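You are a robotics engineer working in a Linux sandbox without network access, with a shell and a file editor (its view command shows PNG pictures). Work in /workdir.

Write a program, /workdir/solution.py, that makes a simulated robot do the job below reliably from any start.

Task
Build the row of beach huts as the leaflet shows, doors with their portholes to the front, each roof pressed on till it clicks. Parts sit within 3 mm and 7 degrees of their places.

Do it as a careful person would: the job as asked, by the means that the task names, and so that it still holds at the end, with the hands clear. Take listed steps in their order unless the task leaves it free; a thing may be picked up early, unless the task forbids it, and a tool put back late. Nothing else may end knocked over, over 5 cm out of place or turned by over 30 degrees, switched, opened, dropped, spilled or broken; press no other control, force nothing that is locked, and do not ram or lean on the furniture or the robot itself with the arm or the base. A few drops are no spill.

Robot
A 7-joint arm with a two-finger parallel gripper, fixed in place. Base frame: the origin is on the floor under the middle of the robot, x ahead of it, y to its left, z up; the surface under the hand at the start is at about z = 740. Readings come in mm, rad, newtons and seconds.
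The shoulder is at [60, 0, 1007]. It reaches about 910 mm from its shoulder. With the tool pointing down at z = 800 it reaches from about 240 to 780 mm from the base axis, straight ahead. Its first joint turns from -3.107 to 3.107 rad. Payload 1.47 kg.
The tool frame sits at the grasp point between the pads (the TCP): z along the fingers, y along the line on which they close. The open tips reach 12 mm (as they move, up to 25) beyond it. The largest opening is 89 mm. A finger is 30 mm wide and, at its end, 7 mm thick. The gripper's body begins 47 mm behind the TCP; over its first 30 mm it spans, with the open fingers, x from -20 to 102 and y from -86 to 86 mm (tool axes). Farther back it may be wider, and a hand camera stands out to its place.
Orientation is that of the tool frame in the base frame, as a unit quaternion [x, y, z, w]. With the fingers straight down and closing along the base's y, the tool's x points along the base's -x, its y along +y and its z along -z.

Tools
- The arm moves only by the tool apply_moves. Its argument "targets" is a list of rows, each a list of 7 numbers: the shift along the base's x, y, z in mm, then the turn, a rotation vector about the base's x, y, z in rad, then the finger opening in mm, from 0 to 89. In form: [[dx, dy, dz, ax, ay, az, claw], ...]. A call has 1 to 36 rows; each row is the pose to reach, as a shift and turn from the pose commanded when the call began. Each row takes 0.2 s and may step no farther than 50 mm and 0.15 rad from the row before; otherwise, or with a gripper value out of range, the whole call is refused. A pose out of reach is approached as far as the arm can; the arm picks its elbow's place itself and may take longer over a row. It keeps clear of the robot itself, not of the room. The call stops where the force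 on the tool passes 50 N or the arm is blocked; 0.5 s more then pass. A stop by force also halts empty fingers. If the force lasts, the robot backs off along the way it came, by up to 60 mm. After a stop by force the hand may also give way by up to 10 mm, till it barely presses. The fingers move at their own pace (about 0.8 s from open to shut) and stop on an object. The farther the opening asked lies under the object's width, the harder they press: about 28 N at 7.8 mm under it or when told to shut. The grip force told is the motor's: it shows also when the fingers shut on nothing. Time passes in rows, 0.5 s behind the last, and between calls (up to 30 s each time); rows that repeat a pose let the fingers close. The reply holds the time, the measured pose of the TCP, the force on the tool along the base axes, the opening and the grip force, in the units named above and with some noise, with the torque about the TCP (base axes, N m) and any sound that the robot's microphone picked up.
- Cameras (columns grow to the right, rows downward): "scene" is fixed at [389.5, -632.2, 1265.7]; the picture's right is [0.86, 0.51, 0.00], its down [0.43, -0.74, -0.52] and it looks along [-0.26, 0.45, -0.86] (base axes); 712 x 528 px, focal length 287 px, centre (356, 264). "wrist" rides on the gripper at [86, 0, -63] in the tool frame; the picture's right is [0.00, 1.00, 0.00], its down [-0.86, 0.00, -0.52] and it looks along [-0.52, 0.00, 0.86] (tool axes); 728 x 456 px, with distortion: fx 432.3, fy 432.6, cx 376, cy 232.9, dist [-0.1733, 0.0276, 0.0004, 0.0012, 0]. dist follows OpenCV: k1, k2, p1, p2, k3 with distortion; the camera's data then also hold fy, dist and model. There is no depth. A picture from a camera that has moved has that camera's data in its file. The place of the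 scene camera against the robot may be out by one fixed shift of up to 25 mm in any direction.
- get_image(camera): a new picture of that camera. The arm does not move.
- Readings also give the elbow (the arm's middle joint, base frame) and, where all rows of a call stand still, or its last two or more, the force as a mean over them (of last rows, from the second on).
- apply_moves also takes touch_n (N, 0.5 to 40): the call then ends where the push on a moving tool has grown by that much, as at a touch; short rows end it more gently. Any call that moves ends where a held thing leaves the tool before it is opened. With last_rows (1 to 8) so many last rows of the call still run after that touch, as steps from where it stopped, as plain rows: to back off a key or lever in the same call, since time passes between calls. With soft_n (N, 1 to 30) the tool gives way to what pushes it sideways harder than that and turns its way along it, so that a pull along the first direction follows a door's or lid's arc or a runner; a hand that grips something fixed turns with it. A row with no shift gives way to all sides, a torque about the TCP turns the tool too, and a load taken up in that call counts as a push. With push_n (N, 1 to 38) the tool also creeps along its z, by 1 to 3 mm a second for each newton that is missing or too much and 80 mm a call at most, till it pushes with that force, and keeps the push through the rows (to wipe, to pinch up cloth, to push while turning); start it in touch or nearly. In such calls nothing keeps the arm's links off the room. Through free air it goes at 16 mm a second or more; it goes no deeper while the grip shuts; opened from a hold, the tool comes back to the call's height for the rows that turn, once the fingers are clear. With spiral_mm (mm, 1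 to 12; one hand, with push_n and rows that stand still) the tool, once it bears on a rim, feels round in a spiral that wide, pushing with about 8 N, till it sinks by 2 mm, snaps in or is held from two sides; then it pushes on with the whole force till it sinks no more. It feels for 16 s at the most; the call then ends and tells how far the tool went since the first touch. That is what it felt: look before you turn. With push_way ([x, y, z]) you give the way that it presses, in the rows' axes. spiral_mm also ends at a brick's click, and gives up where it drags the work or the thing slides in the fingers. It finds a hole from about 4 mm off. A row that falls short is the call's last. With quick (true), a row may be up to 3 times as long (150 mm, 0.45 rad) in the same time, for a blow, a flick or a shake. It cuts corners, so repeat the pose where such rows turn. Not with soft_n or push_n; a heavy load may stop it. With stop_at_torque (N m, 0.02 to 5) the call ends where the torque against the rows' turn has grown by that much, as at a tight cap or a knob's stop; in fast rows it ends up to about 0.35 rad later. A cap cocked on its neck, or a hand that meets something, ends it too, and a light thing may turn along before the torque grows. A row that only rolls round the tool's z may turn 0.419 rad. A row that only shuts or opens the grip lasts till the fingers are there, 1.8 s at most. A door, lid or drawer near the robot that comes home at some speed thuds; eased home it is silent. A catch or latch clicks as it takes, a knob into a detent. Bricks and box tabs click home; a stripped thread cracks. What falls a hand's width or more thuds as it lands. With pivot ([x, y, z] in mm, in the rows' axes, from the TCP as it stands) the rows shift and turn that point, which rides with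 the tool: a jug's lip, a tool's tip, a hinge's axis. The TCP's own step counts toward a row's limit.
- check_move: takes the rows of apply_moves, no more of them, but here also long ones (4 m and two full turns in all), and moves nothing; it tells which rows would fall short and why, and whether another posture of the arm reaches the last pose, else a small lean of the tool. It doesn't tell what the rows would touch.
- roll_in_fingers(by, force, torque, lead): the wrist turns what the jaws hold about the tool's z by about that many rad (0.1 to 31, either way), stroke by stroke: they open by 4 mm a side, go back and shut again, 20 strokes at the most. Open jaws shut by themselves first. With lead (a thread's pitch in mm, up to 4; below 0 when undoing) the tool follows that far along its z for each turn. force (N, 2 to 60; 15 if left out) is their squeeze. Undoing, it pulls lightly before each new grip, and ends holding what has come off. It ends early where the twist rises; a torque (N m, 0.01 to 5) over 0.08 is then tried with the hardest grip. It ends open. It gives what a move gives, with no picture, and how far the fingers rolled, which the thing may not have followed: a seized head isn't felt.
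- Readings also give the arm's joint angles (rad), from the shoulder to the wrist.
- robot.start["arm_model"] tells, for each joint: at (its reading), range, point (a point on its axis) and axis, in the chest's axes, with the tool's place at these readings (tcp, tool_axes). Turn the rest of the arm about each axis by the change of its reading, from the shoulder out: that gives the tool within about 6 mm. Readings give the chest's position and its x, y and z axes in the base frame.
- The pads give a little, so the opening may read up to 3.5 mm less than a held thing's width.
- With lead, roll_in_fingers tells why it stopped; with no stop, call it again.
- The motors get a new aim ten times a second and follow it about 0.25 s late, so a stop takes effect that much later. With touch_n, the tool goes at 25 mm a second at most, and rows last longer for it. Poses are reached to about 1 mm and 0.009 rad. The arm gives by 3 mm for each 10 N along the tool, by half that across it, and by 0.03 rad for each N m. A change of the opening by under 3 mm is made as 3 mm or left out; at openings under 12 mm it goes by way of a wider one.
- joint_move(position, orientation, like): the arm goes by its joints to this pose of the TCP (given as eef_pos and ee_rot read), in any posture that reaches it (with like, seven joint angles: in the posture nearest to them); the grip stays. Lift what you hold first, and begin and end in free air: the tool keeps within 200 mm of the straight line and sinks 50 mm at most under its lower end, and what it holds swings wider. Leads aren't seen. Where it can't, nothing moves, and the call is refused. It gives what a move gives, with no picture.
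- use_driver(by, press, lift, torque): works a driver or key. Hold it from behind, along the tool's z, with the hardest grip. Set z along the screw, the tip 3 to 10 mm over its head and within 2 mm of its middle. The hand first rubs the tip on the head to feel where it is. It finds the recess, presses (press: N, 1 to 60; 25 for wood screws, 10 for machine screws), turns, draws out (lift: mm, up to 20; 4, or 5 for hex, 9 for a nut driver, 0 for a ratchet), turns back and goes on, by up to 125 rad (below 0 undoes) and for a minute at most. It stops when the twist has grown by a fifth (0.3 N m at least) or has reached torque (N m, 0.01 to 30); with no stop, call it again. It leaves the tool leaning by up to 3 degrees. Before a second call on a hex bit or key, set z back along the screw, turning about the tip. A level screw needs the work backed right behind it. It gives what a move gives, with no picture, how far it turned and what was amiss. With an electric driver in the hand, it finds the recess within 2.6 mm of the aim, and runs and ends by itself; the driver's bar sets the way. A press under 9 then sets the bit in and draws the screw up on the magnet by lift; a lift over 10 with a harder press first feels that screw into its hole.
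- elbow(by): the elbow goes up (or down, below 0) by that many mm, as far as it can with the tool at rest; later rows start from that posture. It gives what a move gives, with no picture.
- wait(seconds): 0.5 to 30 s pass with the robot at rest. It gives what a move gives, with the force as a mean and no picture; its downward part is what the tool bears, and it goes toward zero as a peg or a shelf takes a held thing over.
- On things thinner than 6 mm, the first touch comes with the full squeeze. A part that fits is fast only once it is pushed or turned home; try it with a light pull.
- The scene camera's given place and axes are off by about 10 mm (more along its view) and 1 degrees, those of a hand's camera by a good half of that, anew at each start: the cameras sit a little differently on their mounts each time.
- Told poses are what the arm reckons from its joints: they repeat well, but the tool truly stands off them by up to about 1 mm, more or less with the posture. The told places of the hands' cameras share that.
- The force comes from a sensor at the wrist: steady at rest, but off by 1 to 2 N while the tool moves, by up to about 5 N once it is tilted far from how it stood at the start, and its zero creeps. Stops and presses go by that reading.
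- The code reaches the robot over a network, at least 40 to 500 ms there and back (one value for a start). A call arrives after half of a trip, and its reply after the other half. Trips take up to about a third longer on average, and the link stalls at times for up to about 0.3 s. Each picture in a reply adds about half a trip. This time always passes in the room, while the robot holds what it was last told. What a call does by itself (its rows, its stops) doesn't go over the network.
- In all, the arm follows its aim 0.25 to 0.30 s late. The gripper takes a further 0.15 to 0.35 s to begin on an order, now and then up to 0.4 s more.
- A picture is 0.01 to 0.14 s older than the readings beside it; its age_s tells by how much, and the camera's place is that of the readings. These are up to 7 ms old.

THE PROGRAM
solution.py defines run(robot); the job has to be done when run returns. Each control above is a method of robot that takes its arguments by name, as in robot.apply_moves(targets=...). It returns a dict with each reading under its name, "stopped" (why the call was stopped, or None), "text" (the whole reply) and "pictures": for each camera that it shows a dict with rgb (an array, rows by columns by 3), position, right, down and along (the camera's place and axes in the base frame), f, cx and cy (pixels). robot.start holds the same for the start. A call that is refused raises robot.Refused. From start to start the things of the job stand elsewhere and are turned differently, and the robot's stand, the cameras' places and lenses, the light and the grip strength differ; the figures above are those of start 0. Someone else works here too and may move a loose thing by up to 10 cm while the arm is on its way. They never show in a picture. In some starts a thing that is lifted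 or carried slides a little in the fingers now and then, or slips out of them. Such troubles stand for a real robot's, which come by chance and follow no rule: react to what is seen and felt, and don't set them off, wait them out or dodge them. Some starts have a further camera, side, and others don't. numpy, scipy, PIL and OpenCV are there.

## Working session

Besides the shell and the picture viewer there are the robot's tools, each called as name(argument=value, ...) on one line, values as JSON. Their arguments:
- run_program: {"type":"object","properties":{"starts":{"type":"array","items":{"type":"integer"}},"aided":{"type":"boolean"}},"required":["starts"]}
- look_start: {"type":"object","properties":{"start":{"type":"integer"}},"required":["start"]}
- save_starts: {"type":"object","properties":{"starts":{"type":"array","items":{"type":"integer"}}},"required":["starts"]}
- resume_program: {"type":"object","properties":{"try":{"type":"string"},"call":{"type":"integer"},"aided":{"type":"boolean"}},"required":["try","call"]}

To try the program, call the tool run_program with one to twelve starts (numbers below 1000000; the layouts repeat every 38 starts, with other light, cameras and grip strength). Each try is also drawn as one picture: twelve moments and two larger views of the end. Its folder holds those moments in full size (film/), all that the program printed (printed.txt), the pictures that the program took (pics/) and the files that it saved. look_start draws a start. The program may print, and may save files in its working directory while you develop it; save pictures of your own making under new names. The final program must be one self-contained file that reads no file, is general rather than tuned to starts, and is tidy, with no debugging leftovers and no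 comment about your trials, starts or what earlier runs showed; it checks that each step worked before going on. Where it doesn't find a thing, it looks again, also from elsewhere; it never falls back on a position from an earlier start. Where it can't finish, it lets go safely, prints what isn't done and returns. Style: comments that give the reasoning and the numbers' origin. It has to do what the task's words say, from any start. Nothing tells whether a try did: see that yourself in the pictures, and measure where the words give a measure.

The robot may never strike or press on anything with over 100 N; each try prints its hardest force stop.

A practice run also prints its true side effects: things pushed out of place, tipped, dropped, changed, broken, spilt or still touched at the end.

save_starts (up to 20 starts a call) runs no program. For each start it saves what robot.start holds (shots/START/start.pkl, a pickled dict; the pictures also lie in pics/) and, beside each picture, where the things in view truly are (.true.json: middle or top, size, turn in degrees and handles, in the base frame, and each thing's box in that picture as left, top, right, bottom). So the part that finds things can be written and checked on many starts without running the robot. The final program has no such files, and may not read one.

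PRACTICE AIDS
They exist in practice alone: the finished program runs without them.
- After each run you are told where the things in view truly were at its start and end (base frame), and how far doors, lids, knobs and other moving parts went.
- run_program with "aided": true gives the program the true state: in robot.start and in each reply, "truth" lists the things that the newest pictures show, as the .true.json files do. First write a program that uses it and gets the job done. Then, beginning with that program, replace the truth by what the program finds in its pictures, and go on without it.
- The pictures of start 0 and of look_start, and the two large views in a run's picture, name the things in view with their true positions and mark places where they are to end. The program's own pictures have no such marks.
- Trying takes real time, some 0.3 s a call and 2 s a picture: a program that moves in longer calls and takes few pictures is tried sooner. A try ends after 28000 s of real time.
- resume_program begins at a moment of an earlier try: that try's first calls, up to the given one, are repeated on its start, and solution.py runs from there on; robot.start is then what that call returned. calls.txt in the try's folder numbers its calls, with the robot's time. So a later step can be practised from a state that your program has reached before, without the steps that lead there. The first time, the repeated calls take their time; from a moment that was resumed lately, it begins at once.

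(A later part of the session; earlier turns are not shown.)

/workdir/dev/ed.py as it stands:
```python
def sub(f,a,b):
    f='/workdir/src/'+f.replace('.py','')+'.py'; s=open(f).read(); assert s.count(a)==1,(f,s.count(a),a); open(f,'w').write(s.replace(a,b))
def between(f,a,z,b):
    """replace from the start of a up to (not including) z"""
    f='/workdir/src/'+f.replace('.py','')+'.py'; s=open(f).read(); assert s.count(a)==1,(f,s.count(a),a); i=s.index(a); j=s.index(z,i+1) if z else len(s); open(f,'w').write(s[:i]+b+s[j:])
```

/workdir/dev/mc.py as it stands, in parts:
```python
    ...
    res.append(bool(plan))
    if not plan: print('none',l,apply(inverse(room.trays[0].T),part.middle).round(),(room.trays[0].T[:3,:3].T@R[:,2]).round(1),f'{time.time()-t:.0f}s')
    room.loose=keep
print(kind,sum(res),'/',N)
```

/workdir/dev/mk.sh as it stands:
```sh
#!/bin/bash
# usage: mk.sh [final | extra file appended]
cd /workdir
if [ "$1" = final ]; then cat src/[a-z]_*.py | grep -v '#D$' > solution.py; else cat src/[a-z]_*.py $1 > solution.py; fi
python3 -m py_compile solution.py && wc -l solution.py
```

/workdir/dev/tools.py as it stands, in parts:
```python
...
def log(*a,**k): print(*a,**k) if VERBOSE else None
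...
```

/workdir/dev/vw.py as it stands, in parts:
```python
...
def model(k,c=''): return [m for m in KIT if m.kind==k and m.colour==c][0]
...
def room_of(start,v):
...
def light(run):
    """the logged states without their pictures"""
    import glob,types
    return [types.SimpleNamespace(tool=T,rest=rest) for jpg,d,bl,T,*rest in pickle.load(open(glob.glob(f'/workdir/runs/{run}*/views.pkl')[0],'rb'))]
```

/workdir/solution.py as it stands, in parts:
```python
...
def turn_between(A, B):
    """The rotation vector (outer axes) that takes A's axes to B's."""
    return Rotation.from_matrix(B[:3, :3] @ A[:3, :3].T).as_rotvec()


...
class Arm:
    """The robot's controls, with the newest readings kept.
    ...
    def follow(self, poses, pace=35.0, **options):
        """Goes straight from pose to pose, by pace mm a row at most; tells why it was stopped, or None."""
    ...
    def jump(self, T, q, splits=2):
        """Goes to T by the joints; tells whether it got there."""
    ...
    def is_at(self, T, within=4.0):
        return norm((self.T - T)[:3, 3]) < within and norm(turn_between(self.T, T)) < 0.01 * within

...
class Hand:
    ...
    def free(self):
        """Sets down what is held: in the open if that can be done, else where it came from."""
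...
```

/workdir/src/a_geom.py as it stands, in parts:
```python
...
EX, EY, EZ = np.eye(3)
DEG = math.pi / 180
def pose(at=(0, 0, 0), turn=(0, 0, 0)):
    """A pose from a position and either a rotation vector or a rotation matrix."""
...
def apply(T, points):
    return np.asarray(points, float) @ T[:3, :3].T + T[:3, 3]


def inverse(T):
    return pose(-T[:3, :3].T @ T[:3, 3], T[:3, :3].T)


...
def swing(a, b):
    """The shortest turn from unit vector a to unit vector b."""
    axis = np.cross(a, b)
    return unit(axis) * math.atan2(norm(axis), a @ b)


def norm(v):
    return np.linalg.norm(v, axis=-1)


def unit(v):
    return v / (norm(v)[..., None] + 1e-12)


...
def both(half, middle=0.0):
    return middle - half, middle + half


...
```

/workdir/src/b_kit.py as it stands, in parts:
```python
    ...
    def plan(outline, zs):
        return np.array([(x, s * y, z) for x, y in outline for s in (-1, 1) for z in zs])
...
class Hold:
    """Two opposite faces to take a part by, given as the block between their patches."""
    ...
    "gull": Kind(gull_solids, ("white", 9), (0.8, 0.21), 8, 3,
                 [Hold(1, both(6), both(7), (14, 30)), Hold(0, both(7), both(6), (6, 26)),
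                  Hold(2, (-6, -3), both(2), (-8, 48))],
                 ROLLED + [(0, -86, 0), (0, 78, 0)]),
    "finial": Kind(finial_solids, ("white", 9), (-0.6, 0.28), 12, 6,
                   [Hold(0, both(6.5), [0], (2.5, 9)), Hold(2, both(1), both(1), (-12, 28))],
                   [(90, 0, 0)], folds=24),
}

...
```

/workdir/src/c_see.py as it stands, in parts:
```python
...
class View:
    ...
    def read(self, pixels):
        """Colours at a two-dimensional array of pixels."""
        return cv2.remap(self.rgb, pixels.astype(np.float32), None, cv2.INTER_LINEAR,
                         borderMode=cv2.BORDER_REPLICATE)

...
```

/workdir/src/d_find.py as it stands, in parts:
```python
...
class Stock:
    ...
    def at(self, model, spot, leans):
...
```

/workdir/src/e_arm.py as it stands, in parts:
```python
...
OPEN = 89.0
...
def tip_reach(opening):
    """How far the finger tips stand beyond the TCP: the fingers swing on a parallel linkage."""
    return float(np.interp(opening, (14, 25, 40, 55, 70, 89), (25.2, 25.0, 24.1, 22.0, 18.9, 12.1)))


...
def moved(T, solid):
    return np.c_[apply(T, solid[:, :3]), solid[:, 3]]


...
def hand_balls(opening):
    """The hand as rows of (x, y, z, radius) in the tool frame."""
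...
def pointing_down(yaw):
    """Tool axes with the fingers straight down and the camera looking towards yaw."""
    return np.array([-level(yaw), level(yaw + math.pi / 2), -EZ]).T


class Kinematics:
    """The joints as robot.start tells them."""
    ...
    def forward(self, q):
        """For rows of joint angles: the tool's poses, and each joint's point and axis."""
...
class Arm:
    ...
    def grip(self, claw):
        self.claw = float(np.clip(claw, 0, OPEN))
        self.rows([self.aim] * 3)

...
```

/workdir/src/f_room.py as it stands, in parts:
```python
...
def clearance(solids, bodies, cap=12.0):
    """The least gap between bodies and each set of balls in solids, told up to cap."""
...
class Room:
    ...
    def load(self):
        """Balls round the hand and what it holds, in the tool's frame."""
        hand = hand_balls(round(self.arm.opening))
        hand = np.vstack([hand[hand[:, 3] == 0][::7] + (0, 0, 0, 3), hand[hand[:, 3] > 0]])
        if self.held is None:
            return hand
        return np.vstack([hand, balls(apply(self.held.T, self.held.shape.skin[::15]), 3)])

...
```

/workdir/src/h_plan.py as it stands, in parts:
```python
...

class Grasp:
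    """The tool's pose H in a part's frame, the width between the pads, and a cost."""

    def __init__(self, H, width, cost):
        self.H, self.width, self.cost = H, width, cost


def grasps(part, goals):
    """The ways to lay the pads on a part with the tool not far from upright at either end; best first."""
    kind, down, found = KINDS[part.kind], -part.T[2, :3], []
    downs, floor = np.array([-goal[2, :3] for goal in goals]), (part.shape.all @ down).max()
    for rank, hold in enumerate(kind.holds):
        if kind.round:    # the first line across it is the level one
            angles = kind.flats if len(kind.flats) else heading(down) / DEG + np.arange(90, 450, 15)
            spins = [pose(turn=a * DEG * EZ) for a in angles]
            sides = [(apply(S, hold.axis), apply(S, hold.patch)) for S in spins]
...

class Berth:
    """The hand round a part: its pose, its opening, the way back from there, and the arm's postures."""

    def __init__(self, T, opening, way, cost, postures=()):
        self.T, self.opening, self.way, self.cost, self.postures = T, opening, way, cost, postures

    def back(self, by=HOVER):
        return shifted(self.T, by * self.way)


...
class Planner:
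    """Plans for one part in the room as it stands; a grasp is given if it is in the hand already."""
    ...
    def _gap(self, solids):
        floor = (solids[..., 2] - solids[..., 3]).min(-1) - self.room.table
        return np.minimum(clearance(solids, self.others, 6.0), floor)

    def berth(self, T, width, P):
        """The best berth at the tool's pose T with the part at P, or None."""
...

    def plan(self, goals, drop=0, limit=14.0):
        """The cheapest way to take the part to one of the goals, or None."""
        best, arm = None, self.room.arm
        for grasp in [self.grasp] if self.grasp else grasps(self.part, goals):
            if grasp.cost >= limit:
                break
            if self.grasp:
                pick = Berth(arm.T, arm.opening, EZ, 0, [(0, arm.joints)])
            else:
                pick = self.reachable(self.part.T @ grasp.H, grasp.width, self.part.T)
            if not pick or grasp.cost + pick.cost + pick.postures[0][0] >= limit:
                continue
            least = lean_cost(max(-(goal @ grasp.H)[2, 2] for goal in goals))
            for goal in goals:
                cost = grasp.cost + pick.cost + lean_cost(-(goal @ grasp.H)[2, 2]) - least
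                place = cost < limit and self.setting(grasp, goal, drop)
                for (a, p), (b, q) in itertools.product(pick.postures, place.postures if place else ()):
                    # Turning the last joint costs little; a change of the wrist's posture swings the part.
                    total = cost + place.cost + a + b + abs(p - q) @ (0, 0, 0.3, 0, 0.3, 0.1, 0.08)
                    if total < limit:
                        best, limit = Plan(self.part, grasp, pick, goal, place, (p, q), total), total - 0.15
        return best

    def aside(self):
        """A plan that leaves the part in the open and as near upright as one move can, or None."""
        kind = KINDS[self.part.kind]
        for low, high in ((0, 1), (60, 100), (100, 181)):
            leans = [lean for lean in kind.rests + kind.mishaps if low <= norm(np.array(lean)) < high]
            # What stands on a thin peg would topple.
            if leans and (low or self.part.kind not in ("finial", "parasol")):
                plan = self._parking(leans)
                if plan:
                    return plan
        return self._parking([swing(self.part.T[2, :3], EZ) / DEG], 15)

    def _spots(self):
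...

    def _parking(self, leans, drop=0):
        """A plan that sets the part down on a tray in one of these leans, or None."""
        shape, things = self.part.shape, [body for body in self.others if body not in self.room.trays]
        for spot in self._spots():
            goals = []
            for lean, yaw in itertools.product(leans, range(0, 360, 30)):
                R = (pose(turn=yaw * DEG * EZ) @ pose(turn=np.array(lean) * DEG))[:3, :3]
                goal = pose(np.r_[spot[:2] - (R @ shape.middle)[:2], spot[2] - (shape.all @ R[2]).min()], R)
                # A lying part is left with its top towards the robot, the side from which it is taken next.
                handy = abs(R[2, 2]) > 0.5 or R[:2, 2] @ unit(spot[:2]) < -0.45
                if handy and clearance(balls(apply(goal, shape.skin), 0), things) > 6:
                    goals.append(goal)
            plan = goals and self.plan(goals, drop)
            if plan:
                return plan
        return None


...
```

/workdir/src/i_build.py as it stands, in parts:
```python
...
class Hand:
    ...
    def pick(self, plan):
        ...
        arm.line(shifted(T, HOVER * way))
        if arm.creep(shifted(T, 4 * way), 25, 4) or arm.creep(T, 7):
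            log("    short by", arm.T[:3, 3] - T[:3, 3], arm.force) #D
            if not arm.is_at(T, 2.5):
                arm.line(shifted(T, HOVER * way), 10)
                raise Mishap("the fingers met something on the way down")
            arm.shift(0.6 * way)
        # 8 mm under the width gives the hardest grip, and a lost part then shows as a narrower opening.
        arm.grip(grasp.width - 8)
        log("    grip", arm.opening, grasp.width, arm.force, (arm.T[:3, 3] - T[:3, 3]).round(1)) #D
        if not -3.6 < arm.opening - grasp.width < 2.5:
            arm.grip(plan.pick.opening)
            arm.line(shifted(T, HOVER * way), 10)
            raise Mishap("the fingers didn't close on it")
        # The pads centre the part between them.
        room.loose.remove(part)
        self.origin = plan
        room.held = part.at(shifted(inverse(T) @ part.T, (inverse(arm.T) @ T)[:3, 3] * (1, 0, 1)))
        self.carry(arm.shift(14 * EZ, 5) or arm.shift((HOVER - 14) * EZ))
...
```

```bash
cd /workdir; export OMP_NUM_THREADS=1 OPENBLAS_NUM_THREADS=1; cat > dev/p.py <<'E'
exec(open('/workdir/dev/ed.py').read())
sub('b_kit','''12, 6,
                   [Hold(0, both(6.5), [0], (2.5, 9)), Hold(2, both(1), both(1), (-12, 28))],
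''','''12, 6, [Hold(0, both(6.5), [0], (2.5, 9))],
''')
sub('b_kit','''Hold(0, both(7), both(6), (6, 26)),
                  Hold(2, (-6, -3), both(2), (-8, 48))],''','''Hold(0, both(7), both(6), (6, 26))],''')
between('h_plan','class Grasp:','def grasps(','''class Grasp:
    """The tool's pose H in a part's frame, the width between the pads, and a cost.

    least is the least opening that may be read once it is held: the pads give by up to 3.5 mm.
    """

    def __init__(self, H, width, cost, least=None):
        self.H, self.width, self.cost, self.least = H, width, cost, least or width - 3.6


''')
sub('h_plan','''class Berth:''','''def scoops(part):
    """Grasps from straight above that take no heed of a part's faces, for one that lies hemmed in.

    The pads turn it as they close, so these serve only to bring it into the open.
    """
    points, found = apply(part.T, part.shape.skin) - part.middle, []
    low = points[:, 2].min()
    for yaw, aside, share in itertools.product(range(0, 360, 10), (0, 4, -4, 8, -8, 12, -12), (0, 0.3, 0.6)):
        R = pointing_down(yaw * DEG)
        across = (points @ R[:, 1])[abs(points @ R[:, 0] - aside) < 18]
        width = max(round(np.ptp(across)), 10)
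        if width < OPEN - 12:
            # The tips come farther down as the fingers close, and stay 1.2 mm over the ground then.
            height = (1 - share) * (low + 1.2) + tip_reach(0)
            T = pose(part.middle + R @ (aside, (across.min() + across.max()) / 2, -height), R)
            found.append(Grasp(inverse(part.T) @ T, width, 0.12 * abs(aside) + 2 * share + width / 40, 4.4))
    return sorted(found, key=lambda grasp: grasp.cost)


class Berth:''')
sub('h_plan','''    def plan(self, goals, drop=0, limit=14.0):
        """The cheapest way to take the part to one of the goals, or None."""
        best, arm = None, self.room.arm
        for grasp in [self.grasp] if self.grasp else grasps(self.part, goals):
''','''    def plan(self, goals, drop=0, limit=14.0, rough=False):
        """The cheapest way to take the part to one of the goals, or None."""
        best, arm = None, self.room.arm
        for grasp in [self.grasp] if self.grasp else scoops(self.part) if rough else grasps(self.part, goals):
''')
sub('h_plan','''        return self._parking([swing(self.part.T[2, :3], EZ) / DEG], 15)
''','''        leans = [swing(self.part.T[2, :3], EZ) / DEG]
        return self._parking(leans, 15) or self._parking(leans, 15, True)
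''')
sub('h_plan','def _parking(self, leans, drop=0):','def _parking(self, leans, drop=0, rough=False):')
sub('h_plan','plan = goals and self.plan(goals, drop)','plan = goals and self.plan(goals, drop, rough=rough)')
sub('i_build','''        arm.grip(grasp.width - 8)
''','''        arm.grip(grasp.least - 4.4)
''')
sub('i_build','if not -3.6 < arm.opening - grasp.width < 2.5:','if not grasp.least < arm.opening < grasp.width + 2.5:')
E
python3 dev/p.py; sh dev/mk.sh; sed -i "s/^    if not plan: print/    res2.append((plan and plan.grasp.least==4.4,round(time.time()-t)))\n    if not plan: print/; s/res=\[\]/res=[]; res2=[]/; s/^print(kind,sum(res),'\/',N)/print(kind,sum(res),'\/',N,'rough',sum(bool(r[0]) for r in res2),'max s',max(r[1] for r in res2))/" dev/mc.py
(for k in finial parasol buoy; do timeout 250 python3 dev/mc.py $k 20; done > /tmp/a.txt 2>&1 & for k in gull door boat; do timeout 250 python3 dev/mc.py $k 20; done > /tmp/b.txt 2>&1; wait); cat /tmp/a.txt /tmp/b.txt
```

```text
2305 solution.py
none (90, 0, 0) [ -32. -116.    6.] [-1. -0. -0.] 4s
finial 19 / 20 rough 12 max s 7
parasol 20 / 20 rough 1 max s 23
none (0, 0, 0) [ 55. -54.   5.] [-0.  0.  1.] 5s
none (0, 0, 0) [-77. -59.   5.] [-0. -0.  1.] 6s
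none (0, 0, 0) [-54.   9.   5.] [ 0. -0.  1.] 6s
none (0, 0, 0) [ 19. -56.   5.] [-0. -0.  1.] 6s
buoy 16 / 20 rough 2 max s 6
none (0, 78, 0) [ 3. -0. 10.] [1.  0.  0.2] 6s
gull 19 / 20 rough 7 max s 12
door 20 / 20 rough 1 max s 9
```

```bash
cd /workdir; export OMP_NUM_THREADS=1 OPENBLAS_NUM_THREADS=1; cat > dev/t1.py <<'E'
exec(open('/workdir/dev/vw.py').read())
np.set_printoptions(precision=2,suppress=True,linewidth=150)
V=light('015_start8'); v=[v for v in V if sum(k=='roof' and T[2,3]>800 for k,c,T in v.rest[1])==4 and not v.rest[2]][0]
room=room_of(8,v); room.loose=[b for b in room.loose if b.kind!='buoy']
print([(b.kind,apply(inverse(room.trays[0].T),b.middle).round()) for b in room.loose])
for xy in ((-77,-59),(-54,9),(19,-56)):
    m=model('buoy'); part=m.at(room.trays[0].T@pose((*xy,-m.shape.all[:,2].min()))); room.loose.append(part)
    P=Planner(room,part); ok=[]
    for g in scoops(part):
        T=part.T@g.H
        ok.append((P._gap(moved(T,hand_balls(g.width))),clearance(moved(T,hand_balls(g.width)),[part],1.0),bool(P.berth(T,g.width,part.T)),g.width))
    ok=np.array(ok); print(xy,ok[ok[:,0].argsort()[-3:]],ok[:,2].sum())
    room.loose.remove(part)
E
python3 dev/t1.py
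```

```text
[('parasol', array([-90., 162.,  23.])), ('boat', array([-201., -154.,    4.])), ('gull', array([133.,  72.,  28.])), ('finial', array([135., -77.,  10.])), ('finial', array([-55., -25.,  22.])), ('finial', array([-10., -25.,  22.])), ('finial', array([36., 17., 20.]))]
(-77, -59) [[ 2.32  0.48  1.   35.  ]
 [ 2.32  0.29  1.   35.  ]
 [ 2.32  0.29  1.   35.  ]] 24.0
(-54, 9) [[ 4.22  0.29  1.   35.  ]
 [ 4.22  0.29  1.   35.  ]
 [ 4.22  0.29  1.   35.  ]] 24.0
(19, -56) [[ 2.64  0.29  1.   35.  ]
 [ 2.64  0.48  1.   35.  ]
 [ 2.64  0.48  1.   35.  ]] 18.0
```

```bash
cd /workdir; export OMP_NUM_THREADS=1 OPENBLAS_NUM_THREADS=1; python3 - <<'E'
s=open('/workdir/dev/mc.py').read()
s=s.replace("    room.loose=keep","""    if not plan:
        P=Planner(room,part); print('   berths',sum(bool(P.berth(part.T@g.H,g.width,part.T)) for g in scoops(part)),'near',[(b.kind,round(norm(b.middle-part.middle))) for b in room.loose if 0<norm(b.middle-part.middle)<90])
    room.loose=keep""")
open('/workdir/dev/mc.py','w').write(s)
E
(for k in buoy finial; do timeout 280 python3 dev/mc.py $k 20; done > /tmp/a.txt 2>&1 & for k in boat; do timeout 550 python3 -u dev/mc.py $k 10; done > /tmp/b.txt 2>&1; wait); cat /tmp/a.txt /tmp/b.txt
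```

```text
none (0, 0, 0) [ 55. -54.   5.] [-0.  0.  1.] 6s
   berths 0 near [('finial', 39), ('finial', 35)]
none (0, 0, 0) [-77. -59.   5.] [-0. -0.  1.] 7s
   berths 0 near [('finial', 37), ('finial', 70), ('finial', 72)]
none (0, 0, 0) [-54.   9.   5.] [ 0. -0.  1.] 7s
   berths 0 near [('finial', 84), ('finial', 35)]
none (0, 0, 0) [ 19. -56.   5.] [-0. -0.  1.] 7s
   berths 0 near [('gull', 73), ('finial', 74), ('finial', 29)]
buoy 16 / 20 rough 2 max s 7
none (90, 0, 0) [ -32. -116.    6.] [-1. -0. -0.] 5s
   berths 0 near [('parasol', 47), ('buoy', 84), ('gull', 80)]
finial 19 / 20 rough 12 max s 7
boat 10 / 10 rough 0 max s 47
```

```bash
cd /workdir; sh dev/mk.sh; python3 -c "import ast;ast.parse(open('solution.py').read())"
```

```text
2305 solution.py
```

run_program(starts=[9,38,53,11,1])

```text
start 9: the program ran to its end; ended at 1660 s after 711 calls; force stops 0; side effects: none; picture: runs/016_start9/film.png
truly, at the start (base frame, mm): model beach middle [417.0, -333.0, 756.0], turned -137.0 degrees; red beach hut middle [553.0, -140.0, 774.0], turned -144.0 degrees; yellow hut door middle [258.0, -513.0, 775.0], turned -135.0 degrees; finial middle [228.0, -262.0, 760.0], turned 83.0 degrees; yellow beach hut middle [644.0, 34.0, 774.0], turned -144.0 degrees; blue hut door middle [300.0, -555.0, 775.0], turned -135.0 degrees; finial middle [133.0, -499.0, 768.0], turned -29.0 degrees; green beach hut middle [502.0, -69.0, 774.0], turned -144.0 degrees; red hut door middle [208.0, -562.0, 775.0], turned -135.0 degrees; finial middle [178.0, -481.0, 770.0], turned -83.0 degrees; blue beach hut middle [573.0, -18.0, 774.0], turned -144.0 degrees; green hut door middle [251.0, -605.0, 775.0], turned -135.0 degrees; finial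 middle [215.0, -511.0, 754.0], turned 44.0 degrees; rowing boat middle [356.0, -605.0, 751.0], turned -142.0 degrees; gull post middle [65.0, -472.0, 776.0], turned -144.0 degrees; parasol middle [35.0, -646.0, 771.0], turned -27.0 degrees
truly, at the end (base frame, mm): model beach middle [416.0, -333.0, 756.0], turned -137.0 degrees; red beach hut middle [525.0, -285.0, 786.0], turned -137.0 degrees; yellow hut door middle [511.0, -271.0, 785.0], turned -136.0 degrees; finial middle [417.0, -387.0, 843.0], turned 141.0 degrees; yellow beach hut middle [471.0, -336.0, 786.0], turned -137.0 degrees; blue hut door middle [457.0, -322.0, 785.0], turned -136.0 degrees; finial middle [471.0, -336.0, 843.0], turned 11.0 degrees; green beach hut middle [417.0, -387.0, 786.0], turned -136.0 degrees; red hut door middle [403.0, -373.0, 785.0], turned -136.0 degrees; finial middle [525.0, -286.0, 843.0], turned -25.0 degrees; blue beach hut middle [363.0, -437.0, 786.0], turned -137.0 degrees; green hut door middle [349.0, -423.0, 785.0], turned -137.0 degrees; finial middle [363.0, -438.0, 843.0], turned -163.0 degrees; rowing boat middle [453.0, -233.0, 764.0], turned -137.0 degrees; gull post middle [298.0, -380.0, 779.0], turned -137.0 degrees; parasol middle [351.0, -330.0, 780.0], turned -17.0 degrees
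The row of beach huts is built.

start 38: the program ran to its end; ended at 1486 s after 745 calls; force stops 0; side effects: none; picture: runs/016_start38/film.png
truly, at the start (base frame, mm): model beach middle [435.0, -499.0, 756.0], turned -126.0 degrees; red beach hut middle [544.0, -259.0, 774.0], turned -176.0 degrees; yellow hut door middle [228.0, -624.0, 775.0], turned -135.0 degrees; yellow beach hut middle [605.0, -61.0, 774.0], turned -132.0 degrees; blue hut door middle [271.0, -666.0, 775.0], turned -135.0 degrees; green beach hut middle [487.0, -192.0, 774.0], turned -132.0 degrees; red hut door middle [179.0, -673.0, 775.0], turned -135.0 degrees; blue beach hut middle [546.0, -127.0, 774.0], turned -132.0 degrees; green hut door middle [222.0, -716.0, 775.0], turned -135.0 degrees; rowing boat middle [-62.0, -676.0, 753.0], turned 43.0 degrees; gull post middle [161.0, -544.0, 766.0], turned 2.0 degrees; parasol middle [37.0, -559.0, 770.0], turned 136.0 degrees; lifebuoy middle [90.0, -468.0, 745.0], turned 106.0 degrees; hut roof middle [611.0, -185.0, 762.0], turned -132.0 degrees; hut roof middle [742.0, -158.0, 762.0], turned -161.0 degrees; hut roof middle [675.0, -243.0, 762.0], turned -132.0 degrees
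truly, at the end (base frame, mm): model beach middle [435.0, -499.0, 756.0], turned -126.0 degrees; red beach hut middle [532.0, -433.0, 786.0], turned -126.0 degrees; yellow hut door middle [517.0, -421.0, 785.0], turned -126.0 degrees; finial middle [532.0, -433.0, 843.0], turned 176.0 degrees; yellow beach hut middle [489.0, -493.0, 786.0], turned -126.0 degrees; blue hut door middle [472.0, -481.0, 785.0], turned -126.0 degrees; finial middle [445.0, -552.0, 843.0], turned 106.0 degrees; green beach hut middle [445.0, -552.0, 786.0], turned -126.0 degrees; red hut door middle [429.0, -540.0, 785.0], turned -127.0 degrees; finial middle [489.0, -493.0, 843.0], turned 32.0 degrees; blue beach hut middle [401.0, -612.0, 786.0], turned -126.0 degrees; green hut door middle [385.0, -600.0, 785.0], turned -126.0 degrees; finial middle [401.0, -612.0, 843.0], turned -52.0 degrees; rowing boat middle [453.0, -395.0, 764.0], turned -125.0 degrees; gull post middle [327.0, -567.0, 779.0], turned -127.0 degrees; parasol middle [370.0, -507.0, 780.0], turned 114.0 degrees
finial: it slipped out of the fingers.
gull: the hand was stopped on its way.
While setting a part down: it slipped out of the fingers.
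gull: it can't be put in as it is held.
The row of beach huts is built.

start 53: the program ran to its end; ended at 1498 s after 656 calls; force stops 0; side effects: none; picture: runs/016_start53/film.png
truly, at the start (base frame, mm): model beach middle [409.0, -284.0, 756.0], turned -137.0 degrees; red beach hut middle [548.0, -80.0, 774.0], turned -129.0 degrees; yellow hut door middle [260.0, -451.0, 775.0], turned -132.0 degrees; yellow beach hut middle [592.0, 111.0, 774.0], turned -129.0 degrees; blue hut door middle [305.0, -491.0, 775.0], turned -132.0 degrees; finial middle [134.0, -450.0, 768.0], turned -57.0 degrees; green beach hut middle [481.0, -26.0, 774.0], turned -129.0 degrees; red hut door middle [213.0, -503.0, 775.0], turned -132.0 degrees; blue beach hut middle [536.0, 43.0, 774.0], turned -129.0 degrees; green hut door middle [258.0, -543.0, 775.0], turned -132.0 degrees; finial middle [98.0, -533.0, 754.0], turned -40.0 degrees; rowing boat middle [11.0, -563.0, 753.0], turned -51.0 degrees; gull post middle [50.0, -395.0, 748.0], turned 90.0 degrees; parasol middle [96.0, -635.0, 770.0], turned 72.0 degrees; lifebuoy middle [188.0, -239.0, 745.0], turned -54.0 degrees; hut roof middle [604.0, -12.0, 762.0], turned -129.0 degrees
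truly, at the end (base frame, mm): model beach middle [409.0, -284.0, 756.0], turned -137.0 degrees; red beach hut middle [517.0, -238.0, 786.0], turned -137.0 degrees; yellow hut door middle [504.0, -224.0, 785.0], turned -137.0 degrees; finial middle [409.0, -339.0, 843.0], turned 29.0 degrees; yellow beach hut middle [463.0, -289.0, 786.0], turned -137.0 degrees; green beach hut middle [409.0, -338.0, 786.0], turned -137.0 degrees; red hut door middle [395.0, -324.0, 785.0], turned -137.0 degrees; finial middle [463.0, -289.0, 843.0], turned 134.0 degrees; blue beach hut middle [354.0, -389.0, 786.0], turned -137.0 degrees; green hut door middle [341.0, -375.0, 785.0], turned -137.0 degrees; finial middle [354.0, -389.0, 843.0], turned 124.0 degrees; rowing boat middle [447.0, -185.0, 764.0], turned -137.0 degrees; gull post middle [290.0, -330.0, 779.0], turned -137.0 degrees; parasol middle [343.0, -281.0, 780.0], turned 102.0 degrees; lifebuoy middle [393.0, -235.0, 765.0], turned 133.0 degrees; hut roof middle [354.0, -389.0, 821.0], turned -137.0 degrees
The row of beach huts is built.

start 11: the program ran to its end; ended at 1295 s after 654 calls; force stops 0; side effects: none; picture: runs/016_start11/film.png
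truly, at the start (base frame, mm): model beach middle [534.0, -377.0, 756.0], turned -131.0 degrees; red beach hut middle [636.0, -147.0, 774.0], turned -52.0 degrees; yellow hut door middle [331.0, -513.0, 775.0], turned -136.0 degrees; finial middle [355.0, -535.0, 768.0], turned 135.0 degrees; yellow beach hut middle [700.0, 34.0, 774.0], turned -138.0 degrees; blue hut door middle [373.0, -556.0, 775.0], turned -136.0 degrees; finial middle [225.0, -570.0, 768.0], turned 179.0 degrees; green beach hut middle [569.0, -83.0, 774.0], turned -138.0 degrees; red hut door middle [281.0, -562.0, 775.0], turned -136.0 degrees; finial middle [176.0, -530.0, 768.0], turned 74.0 degrees; blue beach hut middle [634.0, -24.0, 774.0], turned -138.0 degrees; green hut door middle [322.0, -605.0, 775.0], turned -136.0 degrees; finial middle [277.0, -526.0, 768.0], turned -82.0 degrees; rowing boat middle [326.0, -663.0, 751.0], turned -68.0 degrees; gull post middle [417.0, -602.0, 768.0], turned -162.0 degrees; parasol middle [97.0, -498.0, 768.0], turned 39.0 degrees
truly, at the end (base frame, mm): model beach middle [534.0, -377.0, 756.0], turned -131.0 degrees; red beach hut middle [636.0, -319.0, 786.0], turned -131.0 degrees; yellow hut door middle [621.0, -306.0, 785.0], turned -131.0 degrees; finial middle [491.0, -486.0, 843.0], turned 112.0 degrees; yellow beach hut middle [588.0, -375.0, 786.0], turned -131.0 degrees; blue hut door middle [573.0, -362.0, 785.0], turned -131.0 degrees; finial middle [540.0, -431.0, 843.0], turned -120.0 degrees; green beach hut middle [540.0, -431.0, 786.0], turned -131.0 degrees; red hut door middle [525.0, -418.0, 785.0], turned -131.0 degrees; finial middle [588.0, -375.0, 843.0], turned 122.0 degrees; blue beach hut middle [491.0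, -487.0, 786.0], turned -130.0 degrees; green hut door middle [476.0, -474.0, 785.0], turned -130.0 degrees; finial middle [636.0, -319.0, 843.0], turned -39.0 degrees; rowing boat middle [561.0, -274.0, 764.0], turned -132.0 degrees; gull post middle [421.0, -435.0, 779.0], turned -131.0 degrees; parasol middle [469.0, -380.0, 780.0], turned -11.0 degrees
boat: the hand was stopped on its way.
The row of beach huts is built.

start 1: the program ran to its end; ended at 1443 s after 647 calls; force stops 0; side effects: none; picture: runs/016_start1/film.png
truly, at the start (base frame, mm): model beach middle [520.0, -429.0, 756.0], turned -135.0 degrees; red beach hut middle [646.0, -225.0, 774.0], turned -140.0 degrees; yellow hut door middle [329.0, -583.0, 775.0], turned -135.0 degrees; finial middle [93.0, -685.0, 760.0], turned 128.0 degrees; yellow beach hut middle [726.0, -46.0, 774.0], turned -140.0 degrees; blue hut door middle [371.0, -626.0, 775.0], turned -135.0 degrees; finial middle [190.0, -585.0, 768.0], turned -51.0 degrees; green beach hut middle [591.0, -158.0, 774.0], turned -140.0 degrees; red hut door middle [279.0, -633.0, 775.0], turned -135.0 degrees; finial middle [257.0, -607.0, 768.0], turned 85.0 degrees; blue beach hut middle [659.0, -102.0, 774.0], turned -140.0 degrees; green hut door middle [322.0, -675.0, 775.0], turned -135.0 degrees; finial middle [247.0, -677.0, 768.0], turned 156.0 degrees; rowing boat middle [229.0, -456.0, 759.0], turned -178.0 degrees; gull post middle [145.0, -503.0, 768.0], turned 58.0 degrees; parasol middle [42.0, -652.0, 771.0], turned 51.0 degrees
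truly, at the end (base frame, mm): model beach middle [520.0, -429.0, 756.0], turned -135.0 degrees; red beach hut middle [627.0, -380.0, 786.0], turned -135.0 degrees; finial middle [627.0, -380.0, 843.0], turned -170.0 degrees; yellow beach hut middle [574.0, -432.0, 786.0], turned -135.0 degrees; blue hut door middle [560.0, -418.0, 785.0], turned -135.0 degrees; finial middle [574.0, -432.0, 843.0], turned -10.0 degrees; green beach hut middle [521.0, -483.0, 786.0], turned -135.0 degrees; red hut door middle [508.0, -469.0, 785.0], turned -136.0 degrees; finial middle [521.0, -483.0, 843.0], turned 123.0 degrees; blue beach hut middle [469.0, -535.0, 786.0], turned -135.0 degrees; green hut door middle [455.0, -521.0, 785.0], turned -135.0 degrees; finial middle [469.0, -535.0, 843.0], turned -169.0 degrees; rowing boat middle [554.0, -329.0, 764.0], turned -135.0 degrees; gull post middle [403.0, -479.0, 779.0], turned -135.0 degrees; parasol middle [455.0, -427.0, 780.0], turned 105.0 degrees; lifebuoy middle [503.0, -380.0, 765.0], turned -45.0 degrees
roof: the blue hut isn't as it was built.
The row of beach huts is built.
```

```bash
cd /workdir; export OMP_NUM_THREADS=1 OPENBLAS_NUM_THREADS=1; for s in 9 38 53 11 1; do echo == $s; grep -n -E "refused|fell short|MISHAP|free:|^    !|aside" runs/016_start$s/log.txt | cut -c1-250; done
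```

```text
== 9
7:    low way fell short [-0.14  0.99  0.33  0.44 -0.28  1.72 -1.02] [-1.22  0.71  0.    1.28 -0.05  0.74 -0.9 ]
208:finial on the roof on the blue hut aside finial: cost 0.2 tilts 0/0 w13.0 rise 0 call 458 view 102
216:    refused 2 [ 0.39  0.42  0.02  2.11  1.8  -1.09 -0.7 ] [-1.2   0.38  0.    1.64  0.49  1.37  1.02] it found no way there; nothing moved
217:    refused 1 [ 0.39  0.42  0.02  2.11  1.8  -1.09 -0.7 ] [-0.67  0.39  0.01  1.8   0.93  0.55  0.45] it found no way there; nothing moved
218:    refused 0 [ 0.05  0.41 -0.    2.    1.51 -0.54 -0.32] [-0.67  0.39  0.01  1.8   0.93  0.55  0.45] it found no way there; nothing moved
219:    refused 2 [ 0.07  0.29  0.01  2.23  1.38 -0.57 -0.14] [-1.2   0.38  0.    1.64  0.49  1.37  1.02] it found no way there; nothing moved
220:    refused 1 [ 0.07  0.29  0.01  2.23  1.38 -0.57 -0.14] [-0.57  0.33  0.01  1.94  0.93  0.4   0.44] it found no way there; nothing moved
268:boat aside boat: cost 6.5 tilts 20/70 w26.6 rise 0 call 595 view 126
273:boat aside boat: cost 5.3 tilts 50/40 w26.6 rise 0 call 620 view 130
== 38
163:    ! stopped in row 3: the held thing left the tool; the commanded pose is now the measured one [] [ 0.5  0.8 -0.4] 4.8 377
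164:  MISHAP finial: it slipped out of the fingers call 377 view 85
174:    low way fell short [-1.66  1.15  0.04  0.51  0.1   1.38 -0.97] [-0.8   0.7   0.    1.36  0.2   1.09 -1.7 ]
249:    refused 2 [-1.27  0.23 -0.7   1.67  0.49  1.24  1.86] [-1.9  -0.    0.9   2.58 -0.54 -0.71  0.3 ] it found no way there; nothing moved
250:    refused 1 [-1.49  0.15 -0.16  1.98  0.15  0.58  1.34] [-1.9  -0.    0.9   2.58 -0.54 -0.71  0.3 ] it found no way there; nothing moved
251:    refused 0 [-1.49  0.15 -0.16  1.98  0.15  0.58  1.34] [-1.76  0.05  0.55  2.38 -0.31 -0.28  0.65] it found no way there; nothing moved
252:    refused 2 [-1.48 -0.36 -0.16  2.51  0.01  0.55  1.43] [-1.75  0.43  0.9   2.62 -0.15 -0.92 -0.31] it found no way there; nothing moved
253:    refused 1 [-1.48 -0.36 -0.16  2.51  0.01  0.55  1.43] [-1.66  0.17  0.55  2.59 -0.1  -0.43  0.27] it found no way there; nothing moved
265:    refused 2 [-1.63  0.15 -0.01  2.09 -2.06 -0.35  1.2 ] [-1.32  0.92  0.    0.73  0.41  1.82  0.92] it found no way there; nothing moved
266:    refused 1 [-1.63  0.15 -0.01  2.09 -2.06 -0.35  1.2 ] [-1.47  0.54 -0.01  1.41 -0.82  0.73  1.06] it found no way there; nothing moved
267:    refused 0 [-1.63  0.15 -0.01  2.09 -2.06 -0.35  1.2 ] [-1.53  0.41 -0.01  1.64 -1.24  0.37  1.1 ] it found no way there; nothing moved
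268:    refused 2 [-1.63  0.15 -0.01  2.09 -2.06 -0.35  1.2 ] [-1.32  0.92  0.    0.73  0.41  1.82  0.92] it found no way there; nothing moved
269:    refused 1 [-1.63  0.15 -0.01  2.09 -2.06 -0.35  1.2 ] [-1.47  0.54 -0.01  1.41 -0.82  0.73  1.06] it found no way there; nothing moved
270:    refused 0 [-1.63  0.15 -0.01  2.09 -2.06 -0.35  1.2 ] [-1.53  0.41 -0.01  1.64 -1.24  0.37  1.1 ] it found no way there; nothing moved
271:    refused 2 [-1.63  0.15 -0.01  2.09 -2.06 -0.35  1.2 ] [-1.32  0.6   0.    1.26  0.39  1.63  0.83] it found no way there; nothing moved
272:    refused 1 [-1.63  0.15 -0.01  2.09 -2.06 -0.35  1.2 ] [-1.48  0.38 -0.01  1.68 -0.83  0.64  1.01] it found no way there; nothing moved
273:    refused 0 [-1.63  0.15 -0.01  2.09 -2.06 -0.35  1.2 ] [-1.53  0.3  -0.01  1.82 -1.24  0.31  1.07] it found no way there; nothing moved
274:    refused 2 [-1.63  0.15 -0.01  2.09 -2.06 -0.35  1.2 ] [-1.32  0.6   0.    1.26  0.39  1.63  0.83] it found no way there; nothing moved
275:    refused 1 [-1.63  0.15 -0.01  2.09 -2.06 -0.35  1.2 ] [-1.48  0.38 -0.01  1.68 -0.83  0.64  1.01] it found no way there; nothing moved
276:    refused 0 [-1.63  0.15 -0.01  2.09 -2.06 -0.35  1.2 ] [-1.53  0.3  -0.01  1.82 -1.24  0.31  1.07] it found no way there; nothing moved
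277:    refused 2 [-1.36  0.1  -0.21  1.81 -2.59 -0.56  1.84] [-1.34  0.63  0.    0.97  0.41  1.88  0.92] it found no way there; nothing moved
278:    refused 1 [-1.36  0.1  -0.21  1.81 -2.59 -0.56  1.84] [-1.35  0.36 -0.11  1.39 -1.09  0.66  1.38] it found no way there; nothing moved
279:    refused 0 [-1.36  0.1  -0.21  1.81 -2.59 -0.56  1.84] [-1.35  0.28 -0.14  1.53 -1.59  0.25  1.53] it found no way there; nothing moved
280:    refused 2 [-1.37 -0.22 -0.22  2.15 -2.66 -0.53  1.84] [-1.32  0.92  0.    0.73  0.41  1.82  0.92] it found no way there; nothing moved
281:    refused 1 [-1.37 -0.22 -0.22  2.15 -2.66 -0.53  1.84] [-1.34  0.35 -0.11  1.44 -1.13  0.65  1.38] it found no way there; nothing moved
282:    refused 0 [-1.37 -0.22 -0.22  2.15 -2.66 -0.53  1.84] [-1.35  0.16 -0.14  1.68 -1.64  0.26  1.54] it found no way there; nothing moved
283:    refused 2 [-1.37 -0.22 -0.22  2.15 -2.66 -0.53  1.84] [-1.35  0.21  0.    1.83  0.39  1.48  0.74] it found no way there; nothing moved
284:    refused 1 [-1.37 -0.22 -0.22  2.15 -2.66 -0.53  1.84] [-1.36 -0.01 -0.11  1.99 -1.14  0.48  1.29] it found no way there; nothing moved
285:    refused 0 [-1.35 -0.15 -0.19  2.09 -2.17 -0.19  1.68] [-1.36 -0.01 -0.11  1.99 -1.14  0.48  1.29] it found no way there; nothing moved
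286:    refused 2 [-1.35 -0.15 -0.19  2.09 -2.17 -0.19  1.68] [-0.89 -0.54 -0.19  2.08  2.55 -0.56 -2.97] it found no way there; nothing moved
287:    refused 1 [-1.35 -0.15 -0.19  2.09 -2.17 -0.19  1.68] [-1.12 -0.34 -0.19  2.09  0.19 -0.38 -0.64] it found no way there; nothing moved
288:    refused 1 [-1.12 -0.35 -0.2   2.09  0.18 -0.38 -0.63] [-0.89 -0.54 -0.19  2.08  2.55 -0.56 -2.97] it found no way there; nothing moved
289:    refused 2 [-0.79 -0.56 -0.23  2.11  2.42 -0.59 -2.85] [-1.36  0.17  0.    1.63  0.38  1.7   0.82] it found no way there; nothing moved
290:    refused 1 [-0.79 -0.56 -0.23  2.11  2.42 -0.59 -2.85] [-1.08 -0.19 -0.12  1.87  1.4   0.56 -1.01] it found no way there; nothing moved
291:    refused 0 [-0.88 -0.44 -0.19  2.05  2.02 -0.2  -2.17] [-1.08 -0.19 -0.12  1.87  1.4   0.56 -1.01] it found no way there; nothing moved
292:    refused 2 [-0.88 -0.44 -0.19  2.05  2.02 -0.2  -2.17] [-0.06 -1.09 -0.19  2.4   1.69 -1.1  -2.02] it found no way there; nothing moved
293:    refused 2 [-0.09 -1.09 -0.18  2.4   1.71 -1.08 -2.03] [-1.41 -0.17  0.    2.27  0.37  1.44  0.67] it found no way there; nothing moved
294:    refused 1 [-0.09 -1.09 -0.18  2.4   1.71 -1.08 -2.03] [-0.97 -0.48 -0.06  2.31  0.81  0.6  -0.23] it found no way there; nothing moved
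295:    refused 0 [-0.09 -1.09 -0.18  2.4   1.71 -1.08 -2.03] [-0.38 -0.89 -0.14  2.37  1.41 -0.52 -1.43] it found no way there; nothing moved
296:  MISHAP gull: the hand was stopped on its way call 591 view 125
298:    refused 2 [-0.06 -1.02 -0.18  2.23  1.76 -1.11 -2.13] [-0.48 -0.27  0.    2.53  0.55  0.47  2.22] it found no way there; nothing moved
299:    refused 1 [ 0.28 -0.71 -0.39  2.29  1.34 -0.62 -0.34] [-0.48 -0.27  0.    2.53  0.55  0.47  2.22] it found no way there; nothing moved
300:    refused 0 [ 0.28 -0.71 -0.39  2.29  1.34 -0.62 -0.34] [ 0.03 -0.56 -0.26  2.37  1.07 -0.26  0.51] it found no way there; nothing moved
301:    refused 2 [ 0.28 -0.71 -0.39  2.29  1.34 -0.62 -0.34] [-0.48 -0.27  0.    2.53  0.55  0.47  2.22] it found no way there; nothing moved
302:    refused 1 [ 0.28 -0.71 -0.39  2.29  1.34 -0.62 -0.34] [ 0.03 -0.56 -0.26  2.37  1.07 -0.26  0.51] it found no way there; nothing moved
303:    ! stopped in row 6: the held thing left the tool; the commanded pose is now the measured one [] [-0.4  0.6 -0.5] 6.5 599
304:    free: it slipped out of the fingers
312:  MISHAP gull: it can't be put in as it is held call 621 view 132
== 53
239:boat aside boat: cost 4.5 tilts 28/60 w58.7 rise 0 call 522 view 116
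242:    refused 2 [-1.62  0.68 -0.33  1.17  0.5   1.73  0.51] [ 0.45  0.13  0.    2.62  1.22 -0.86 -0.43] it found no way there; nothing moved
243:    refused 1 [-0.59  0.4  -0.16  1.9   0.87  0.43  0.03] [ 0.45  0.13  0.    2.62  1.22 -0.86 -0.43] it found no way there; nothing moved
257:gull aside gull: cost 7.9 tilts 23/70 w14.0 rise 0 call 573 view 125
== 11
229:    low way fell short [-0.95  1.12 -0.17  0.41  0.1   1.58  0.5 ] [-1.04  1.1   0.    0.63  0.    1.41  0.5 ]
243:    refused 2 [-1.31  0.81 -0.02  0.95 -0.3   2.02 -0.49] [-1.15  0.24  0.    2.04 -1.85 -0.67  1.25] it found no way there; nothing moved
244:    refused 1 [-1.18  0.52 -0.09  1.5  -1.04  0.65  0.37] [-1.15  0.24  0.    2.04 -1.85 -0.67  1.25] it found no way there; nothing moved
245:    refused 0 [-1.18  0.52 -0.09  1.5  -1.04  0.65  0.37] [-1.16  0.33 -0.03  1.86 -1.58 -0.23  0.95] it found no way there; nothing moved
246:    refused 2 [-1.07 -0.04 -0.14  2.21 -1.27  0.64  0.63] [-1.15  0.24  0.    2.04 -1.85 -0.67  1.25] it found no way there; nothing moved
247:    refused 1 [-1.07 -0.04 -0.14  2.21 -1.27  0.64  0.63] [-1.12  0.15 -0.05  2.1  -1.66 -0.23  1.04] it found no way there; nothing moved
256:boat aside boat: cost 0.7 tilts 3/0 w26.6 rise 0 call 543 view 120
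259:    refused 2 [-1.18  1.33  0.01  0.34 -0.04  1.51  0.02] [-1.36  1.02  0.01  0.23  2.46 -0.2  -2.31] it found no way there; nothing moved
260:    refused 1 [-1.18  1.33  0.01  0.34 -0.04  1.51  0.02] [-1.27  1.18  0.01  0.28  1.21  0.66 -1.15] it found no way there; nothing moved
261:    refused 0 [-1.23  1.24  0.04  0.33  0.56  1.08 -0.56] [-1.27  1.18  0.01  0.28  1.21  0.66 -1.15] it found no way there; nothing moved
262:    refused 2 [-1.23  1.24  0.04  0.33  0.56  1.08 -0.56] [-1.45  0.77  0.04  0.24  2.22 -3.13  1.58] it found no way there; nothing moved
263:    refused 1 [-1.23  1.24  0.04  0.33  0.56  1.08 -0.56] [-1.34  1.01  0.04  0.28  1.39 -1.03  0.51] it found no way there; nothing moved
264:    refused 0 [-1.23  1.24  0.04  0.33  0.56  1.08 -0.56] [-1.27  1.16  0.04  0.31  0.84  0.38 -0.2 ] it found no way there; nothing moved
265:    refused 2 [-1.23  1.24  0.04  0.33  0.56  1.08 -0.56] [-1.34  0.71  0.04  0.8   2.43 -3.02  1.89] it found no way there; nothing moved
266:    refused 1 [-1.23  1.24  0.04  0.33  0.56  1.08 -0.56] [-1.29  0.98  0.04  0.56  1.5  -0.97  0.66] it found no way there; nothing moved
267:    refused 0 [-1.23  1.24  0.04  0.33  0.56  1.08 -0.56] [-1.25  1.15  0.04  0.4   0.87  0.4  -0.15] it found no way there; nothing moved
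268:  MISHAP boat: the hand was stopped on its way call 559 view 122
270:    low way fell short [-1.24  1.17  0.08  0.38  0.51  1.08 -0.55] [-0.16  0.45  0.    2.01 -0.01  0.68 -0.68]
== 1
105:    low way fell short [-0.41  1.27  0.15  0.48  0.01  1.3   2.07] [-0.65  0.87  0.    1.15  0.19  1.1   1.64]
151:  MISHAP roof: the blue hut isn't as it was built call 353 view 81
```

```bash
cd /workdir; export OMP_NUM_THREADS=1 OPENBLAS_NUM_THREADS=1; cat > dev/t1.py <<'E'
exec(open('/workdir/dev/vw.py').read())
import re
np.set_printoptions(precision=2,suppress=True,linewidth=150)
for st in (9,38,53,11):
    K=Kinematics(pickle.load(open(f'/workdir/shots/{st%38}/start.pkl','rb'))); seen=set()
    for l in open(f'/workdir/runs/016_start{st}/log.txt'):
        if 'refused' in l and l not in seen:
            seen.add(l)
            a,b=[np.array(x.split(),float) for x in re.findall(r'\[(.*?)\]',l)]
            P=K.forward(np.linspace(a,b,20))[0][:,:3,3]; d=unit(P[-1]-P[0]); off=norm((P-P[0])-np.outer((P-P[0])@d,d)).max()
            if l.split()[1]!='1': print(st,l.split()[1],'J6',a[5],b[5],'sink',round(min(P[0,2],P[-1,2])-P[:,2].min()),'off',round(off),'len',round(norm(P[-1]-P[0])),'z',P[[0,-1],2].round())
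print(K.low,K.high)
E
python3 dev/t1.py
```

```text
9 2 J6 -1.09 1.37 sink 16 off 227 len 426 z [944. 947.]
9 0 J6 -0.54 0.55 sink 0 off 48 len 207 z [931. 946.]
9 2 J6 -0.57 1.37 sink 5 off 127 len 389 z [925. 947.]
38 2 J6 1.24 -0.71 sink 52 off 125 len 519 z [1034. 1035.]
38 0 J6 0.58 -0.28 sink 0 off 31 len 294 z [ 982. 1018.]
38 2 J6 0.55 -0.92 sink 46 off 95 len 415 z [985. 948.]
38 2 J6 -0.35 1.82 sink 13 off 237 len 151 z [952. 956.]
38 0 J6 -0.35 0.37 sink 0 off 22 len 234 z [ 952. 1042.]
38 2 J6 -0.35 1.63 sink 16 off 158 len 131 z [952. 956.]
38 0 J6 -0.35 0.31 sink 0 off 22 len 187 z [ 952. 1023.]
38 2 J6 -0.56 1.88 sink 11 off 262 len 124 z [1038. 1044.]
38 0 J6 -0.56 0.25 sink 0 off 41 len 259 z [1038. 1208.]
38 2 J6 -0.53 1.82 sink 3 off 327 len 224 z [1039.  956.]
38 0 J6 -0.53 0.26 sink 0 off 33 len 302 z [1039. 1203.]
38 2 J6 -0.53 1.48 sink 7 off 167 len 137 z [1039.  955.]
38 0 J6 -0.19 0.48 sink 0 off 41 len 125 z [1109. 1116.]
38 2 J6 -0.19 -0.56 sink 0 off 250 len 154 z [1109. 1201.]
38 2 J6 -0.59 1.7 sink 0 off 243 len 181 z [1198. 1044.]
38 0 J6 -0.2 0.56 sink 0 off 34 len 148 z [1283. 1307.]
38 2 J6 -0.2 -1.1 sink 0 off 32 len 183 z [1283. 1287.]
38 2 J6 -1.08 1.44 sink 0 off 223 len 336 z [1286.  955.]
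38 0 J6 -1.08 -0.52 sink 0 off 11 len 127 z [1286. 1363.]
38 2 J6 -1.11 0.47 sink 0 off 197 len 516 z [1325.  955.]
38 0 J6 -0.62 -0.26 sink 0 off 12 len 102 z [1309. 1263.]
38 2 J6 -0.62 0.47 sink 0 off 89 len 373 z [1309.  955.]
53 2 J6 1.73 -0.86 sink 44 off 306 len 748 z [947. 939.]
11 2 J6 2.02 -0.67 sink 3 off 244 len 370 z [952. 975.]
11 0 J6 0.65 -0.23 sink 0 off 39 len 269 z [1015. 1000.]
11 2 J6 0.64 -0.67 sink 0 off 74 len 325 z [1014.  975.]
11 2 J6 1.51 -0.2 sink 0 off 203 len 513 z [ 820. 1277.]
11 0 J6 1.08 0.66 sink 0 off 19 len 214 z [ 981. 1181.]
11 2 J6 1.08 -3.13 sink 0 off 409 len 670 z [ 981. 1336.]
11 0 J6 1.08 0.38 sink 0 off 24 len 258 z [ 981. 1200.]
11 2 J6 1.08 -3.02 sink 0 off 359 len 616 z [ 981. 1313.]
11 0 J6 1.08 0.4 sink 0 off 21 len 209 z [ 981. 1153.]
[-3.05 -2.02 -3.05 -0.05 -3.05 -1.66 -3.05] [3.05 2.06 3.05 3.16 3.05 3.11 3.05]
```

```bash
cd /workdir; cat >> solution.py <<'E'

def run(robot):
    np.set_printoptions(precision=2, suppress=True, linewidth=200)
    arm = Arm(robot); K = arm.kinematics
    Q = [[-1.2,0.38,0,1.64,0.49,1.37,1.02],[0.39,0.42,0.02,2.11,1.8,-1.09,-0.7],[-1.2,0.38,0,1.64,0.49,1.37,1.02],
         [-1.9,0,0.9,2.58,-0.54,-0.71,0.3],[-1.27,0.23,-0.7,1.67,0.49,1.24,1.86],
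         [-1.63,0.15,-0.01,2.09,-2.06,-0.35,1.2],[-1.32,0.6,0,1.26,0.39,1.63,0.83],
         [0.45,0.13,0,2.62,1.22,-0.86,-0.43],[-1.62,0.68,-0.33,1.17,0.5,1.73,0.51],
         [-1.15,0.24,0,2.04,-1.85,-0.67,1.25],[-1.31,0.81,-0.02,0.95,-0.3,2.02,-0.49]]
    for q in np.array(Q):
        n = 3 + int(abs(q - arm.joints).max() / 0.1)
        poses = K.forward(np.linspace(arm.joints, q, n))[0]
        t = robot.wait(seconds=0.5)["clock"]
        s = arm.follow(list(poses[1:]), 45)
        print(s, arm.is_at(poses[-1]), arm.joints, "off", abs(arm.joints - q).max().round(2), round(robot.wait(seconds=0.5)["clock"] - t))
    T = K.forward(np.array([Q[1]]))[0][0]
    print(robot.check_move(targets=[np.r_[(T - arm.T)[:3, 3], turn_between(arm.T, T), 80].tolist()])["text"][:500])
E
```

```text
(no output)
```

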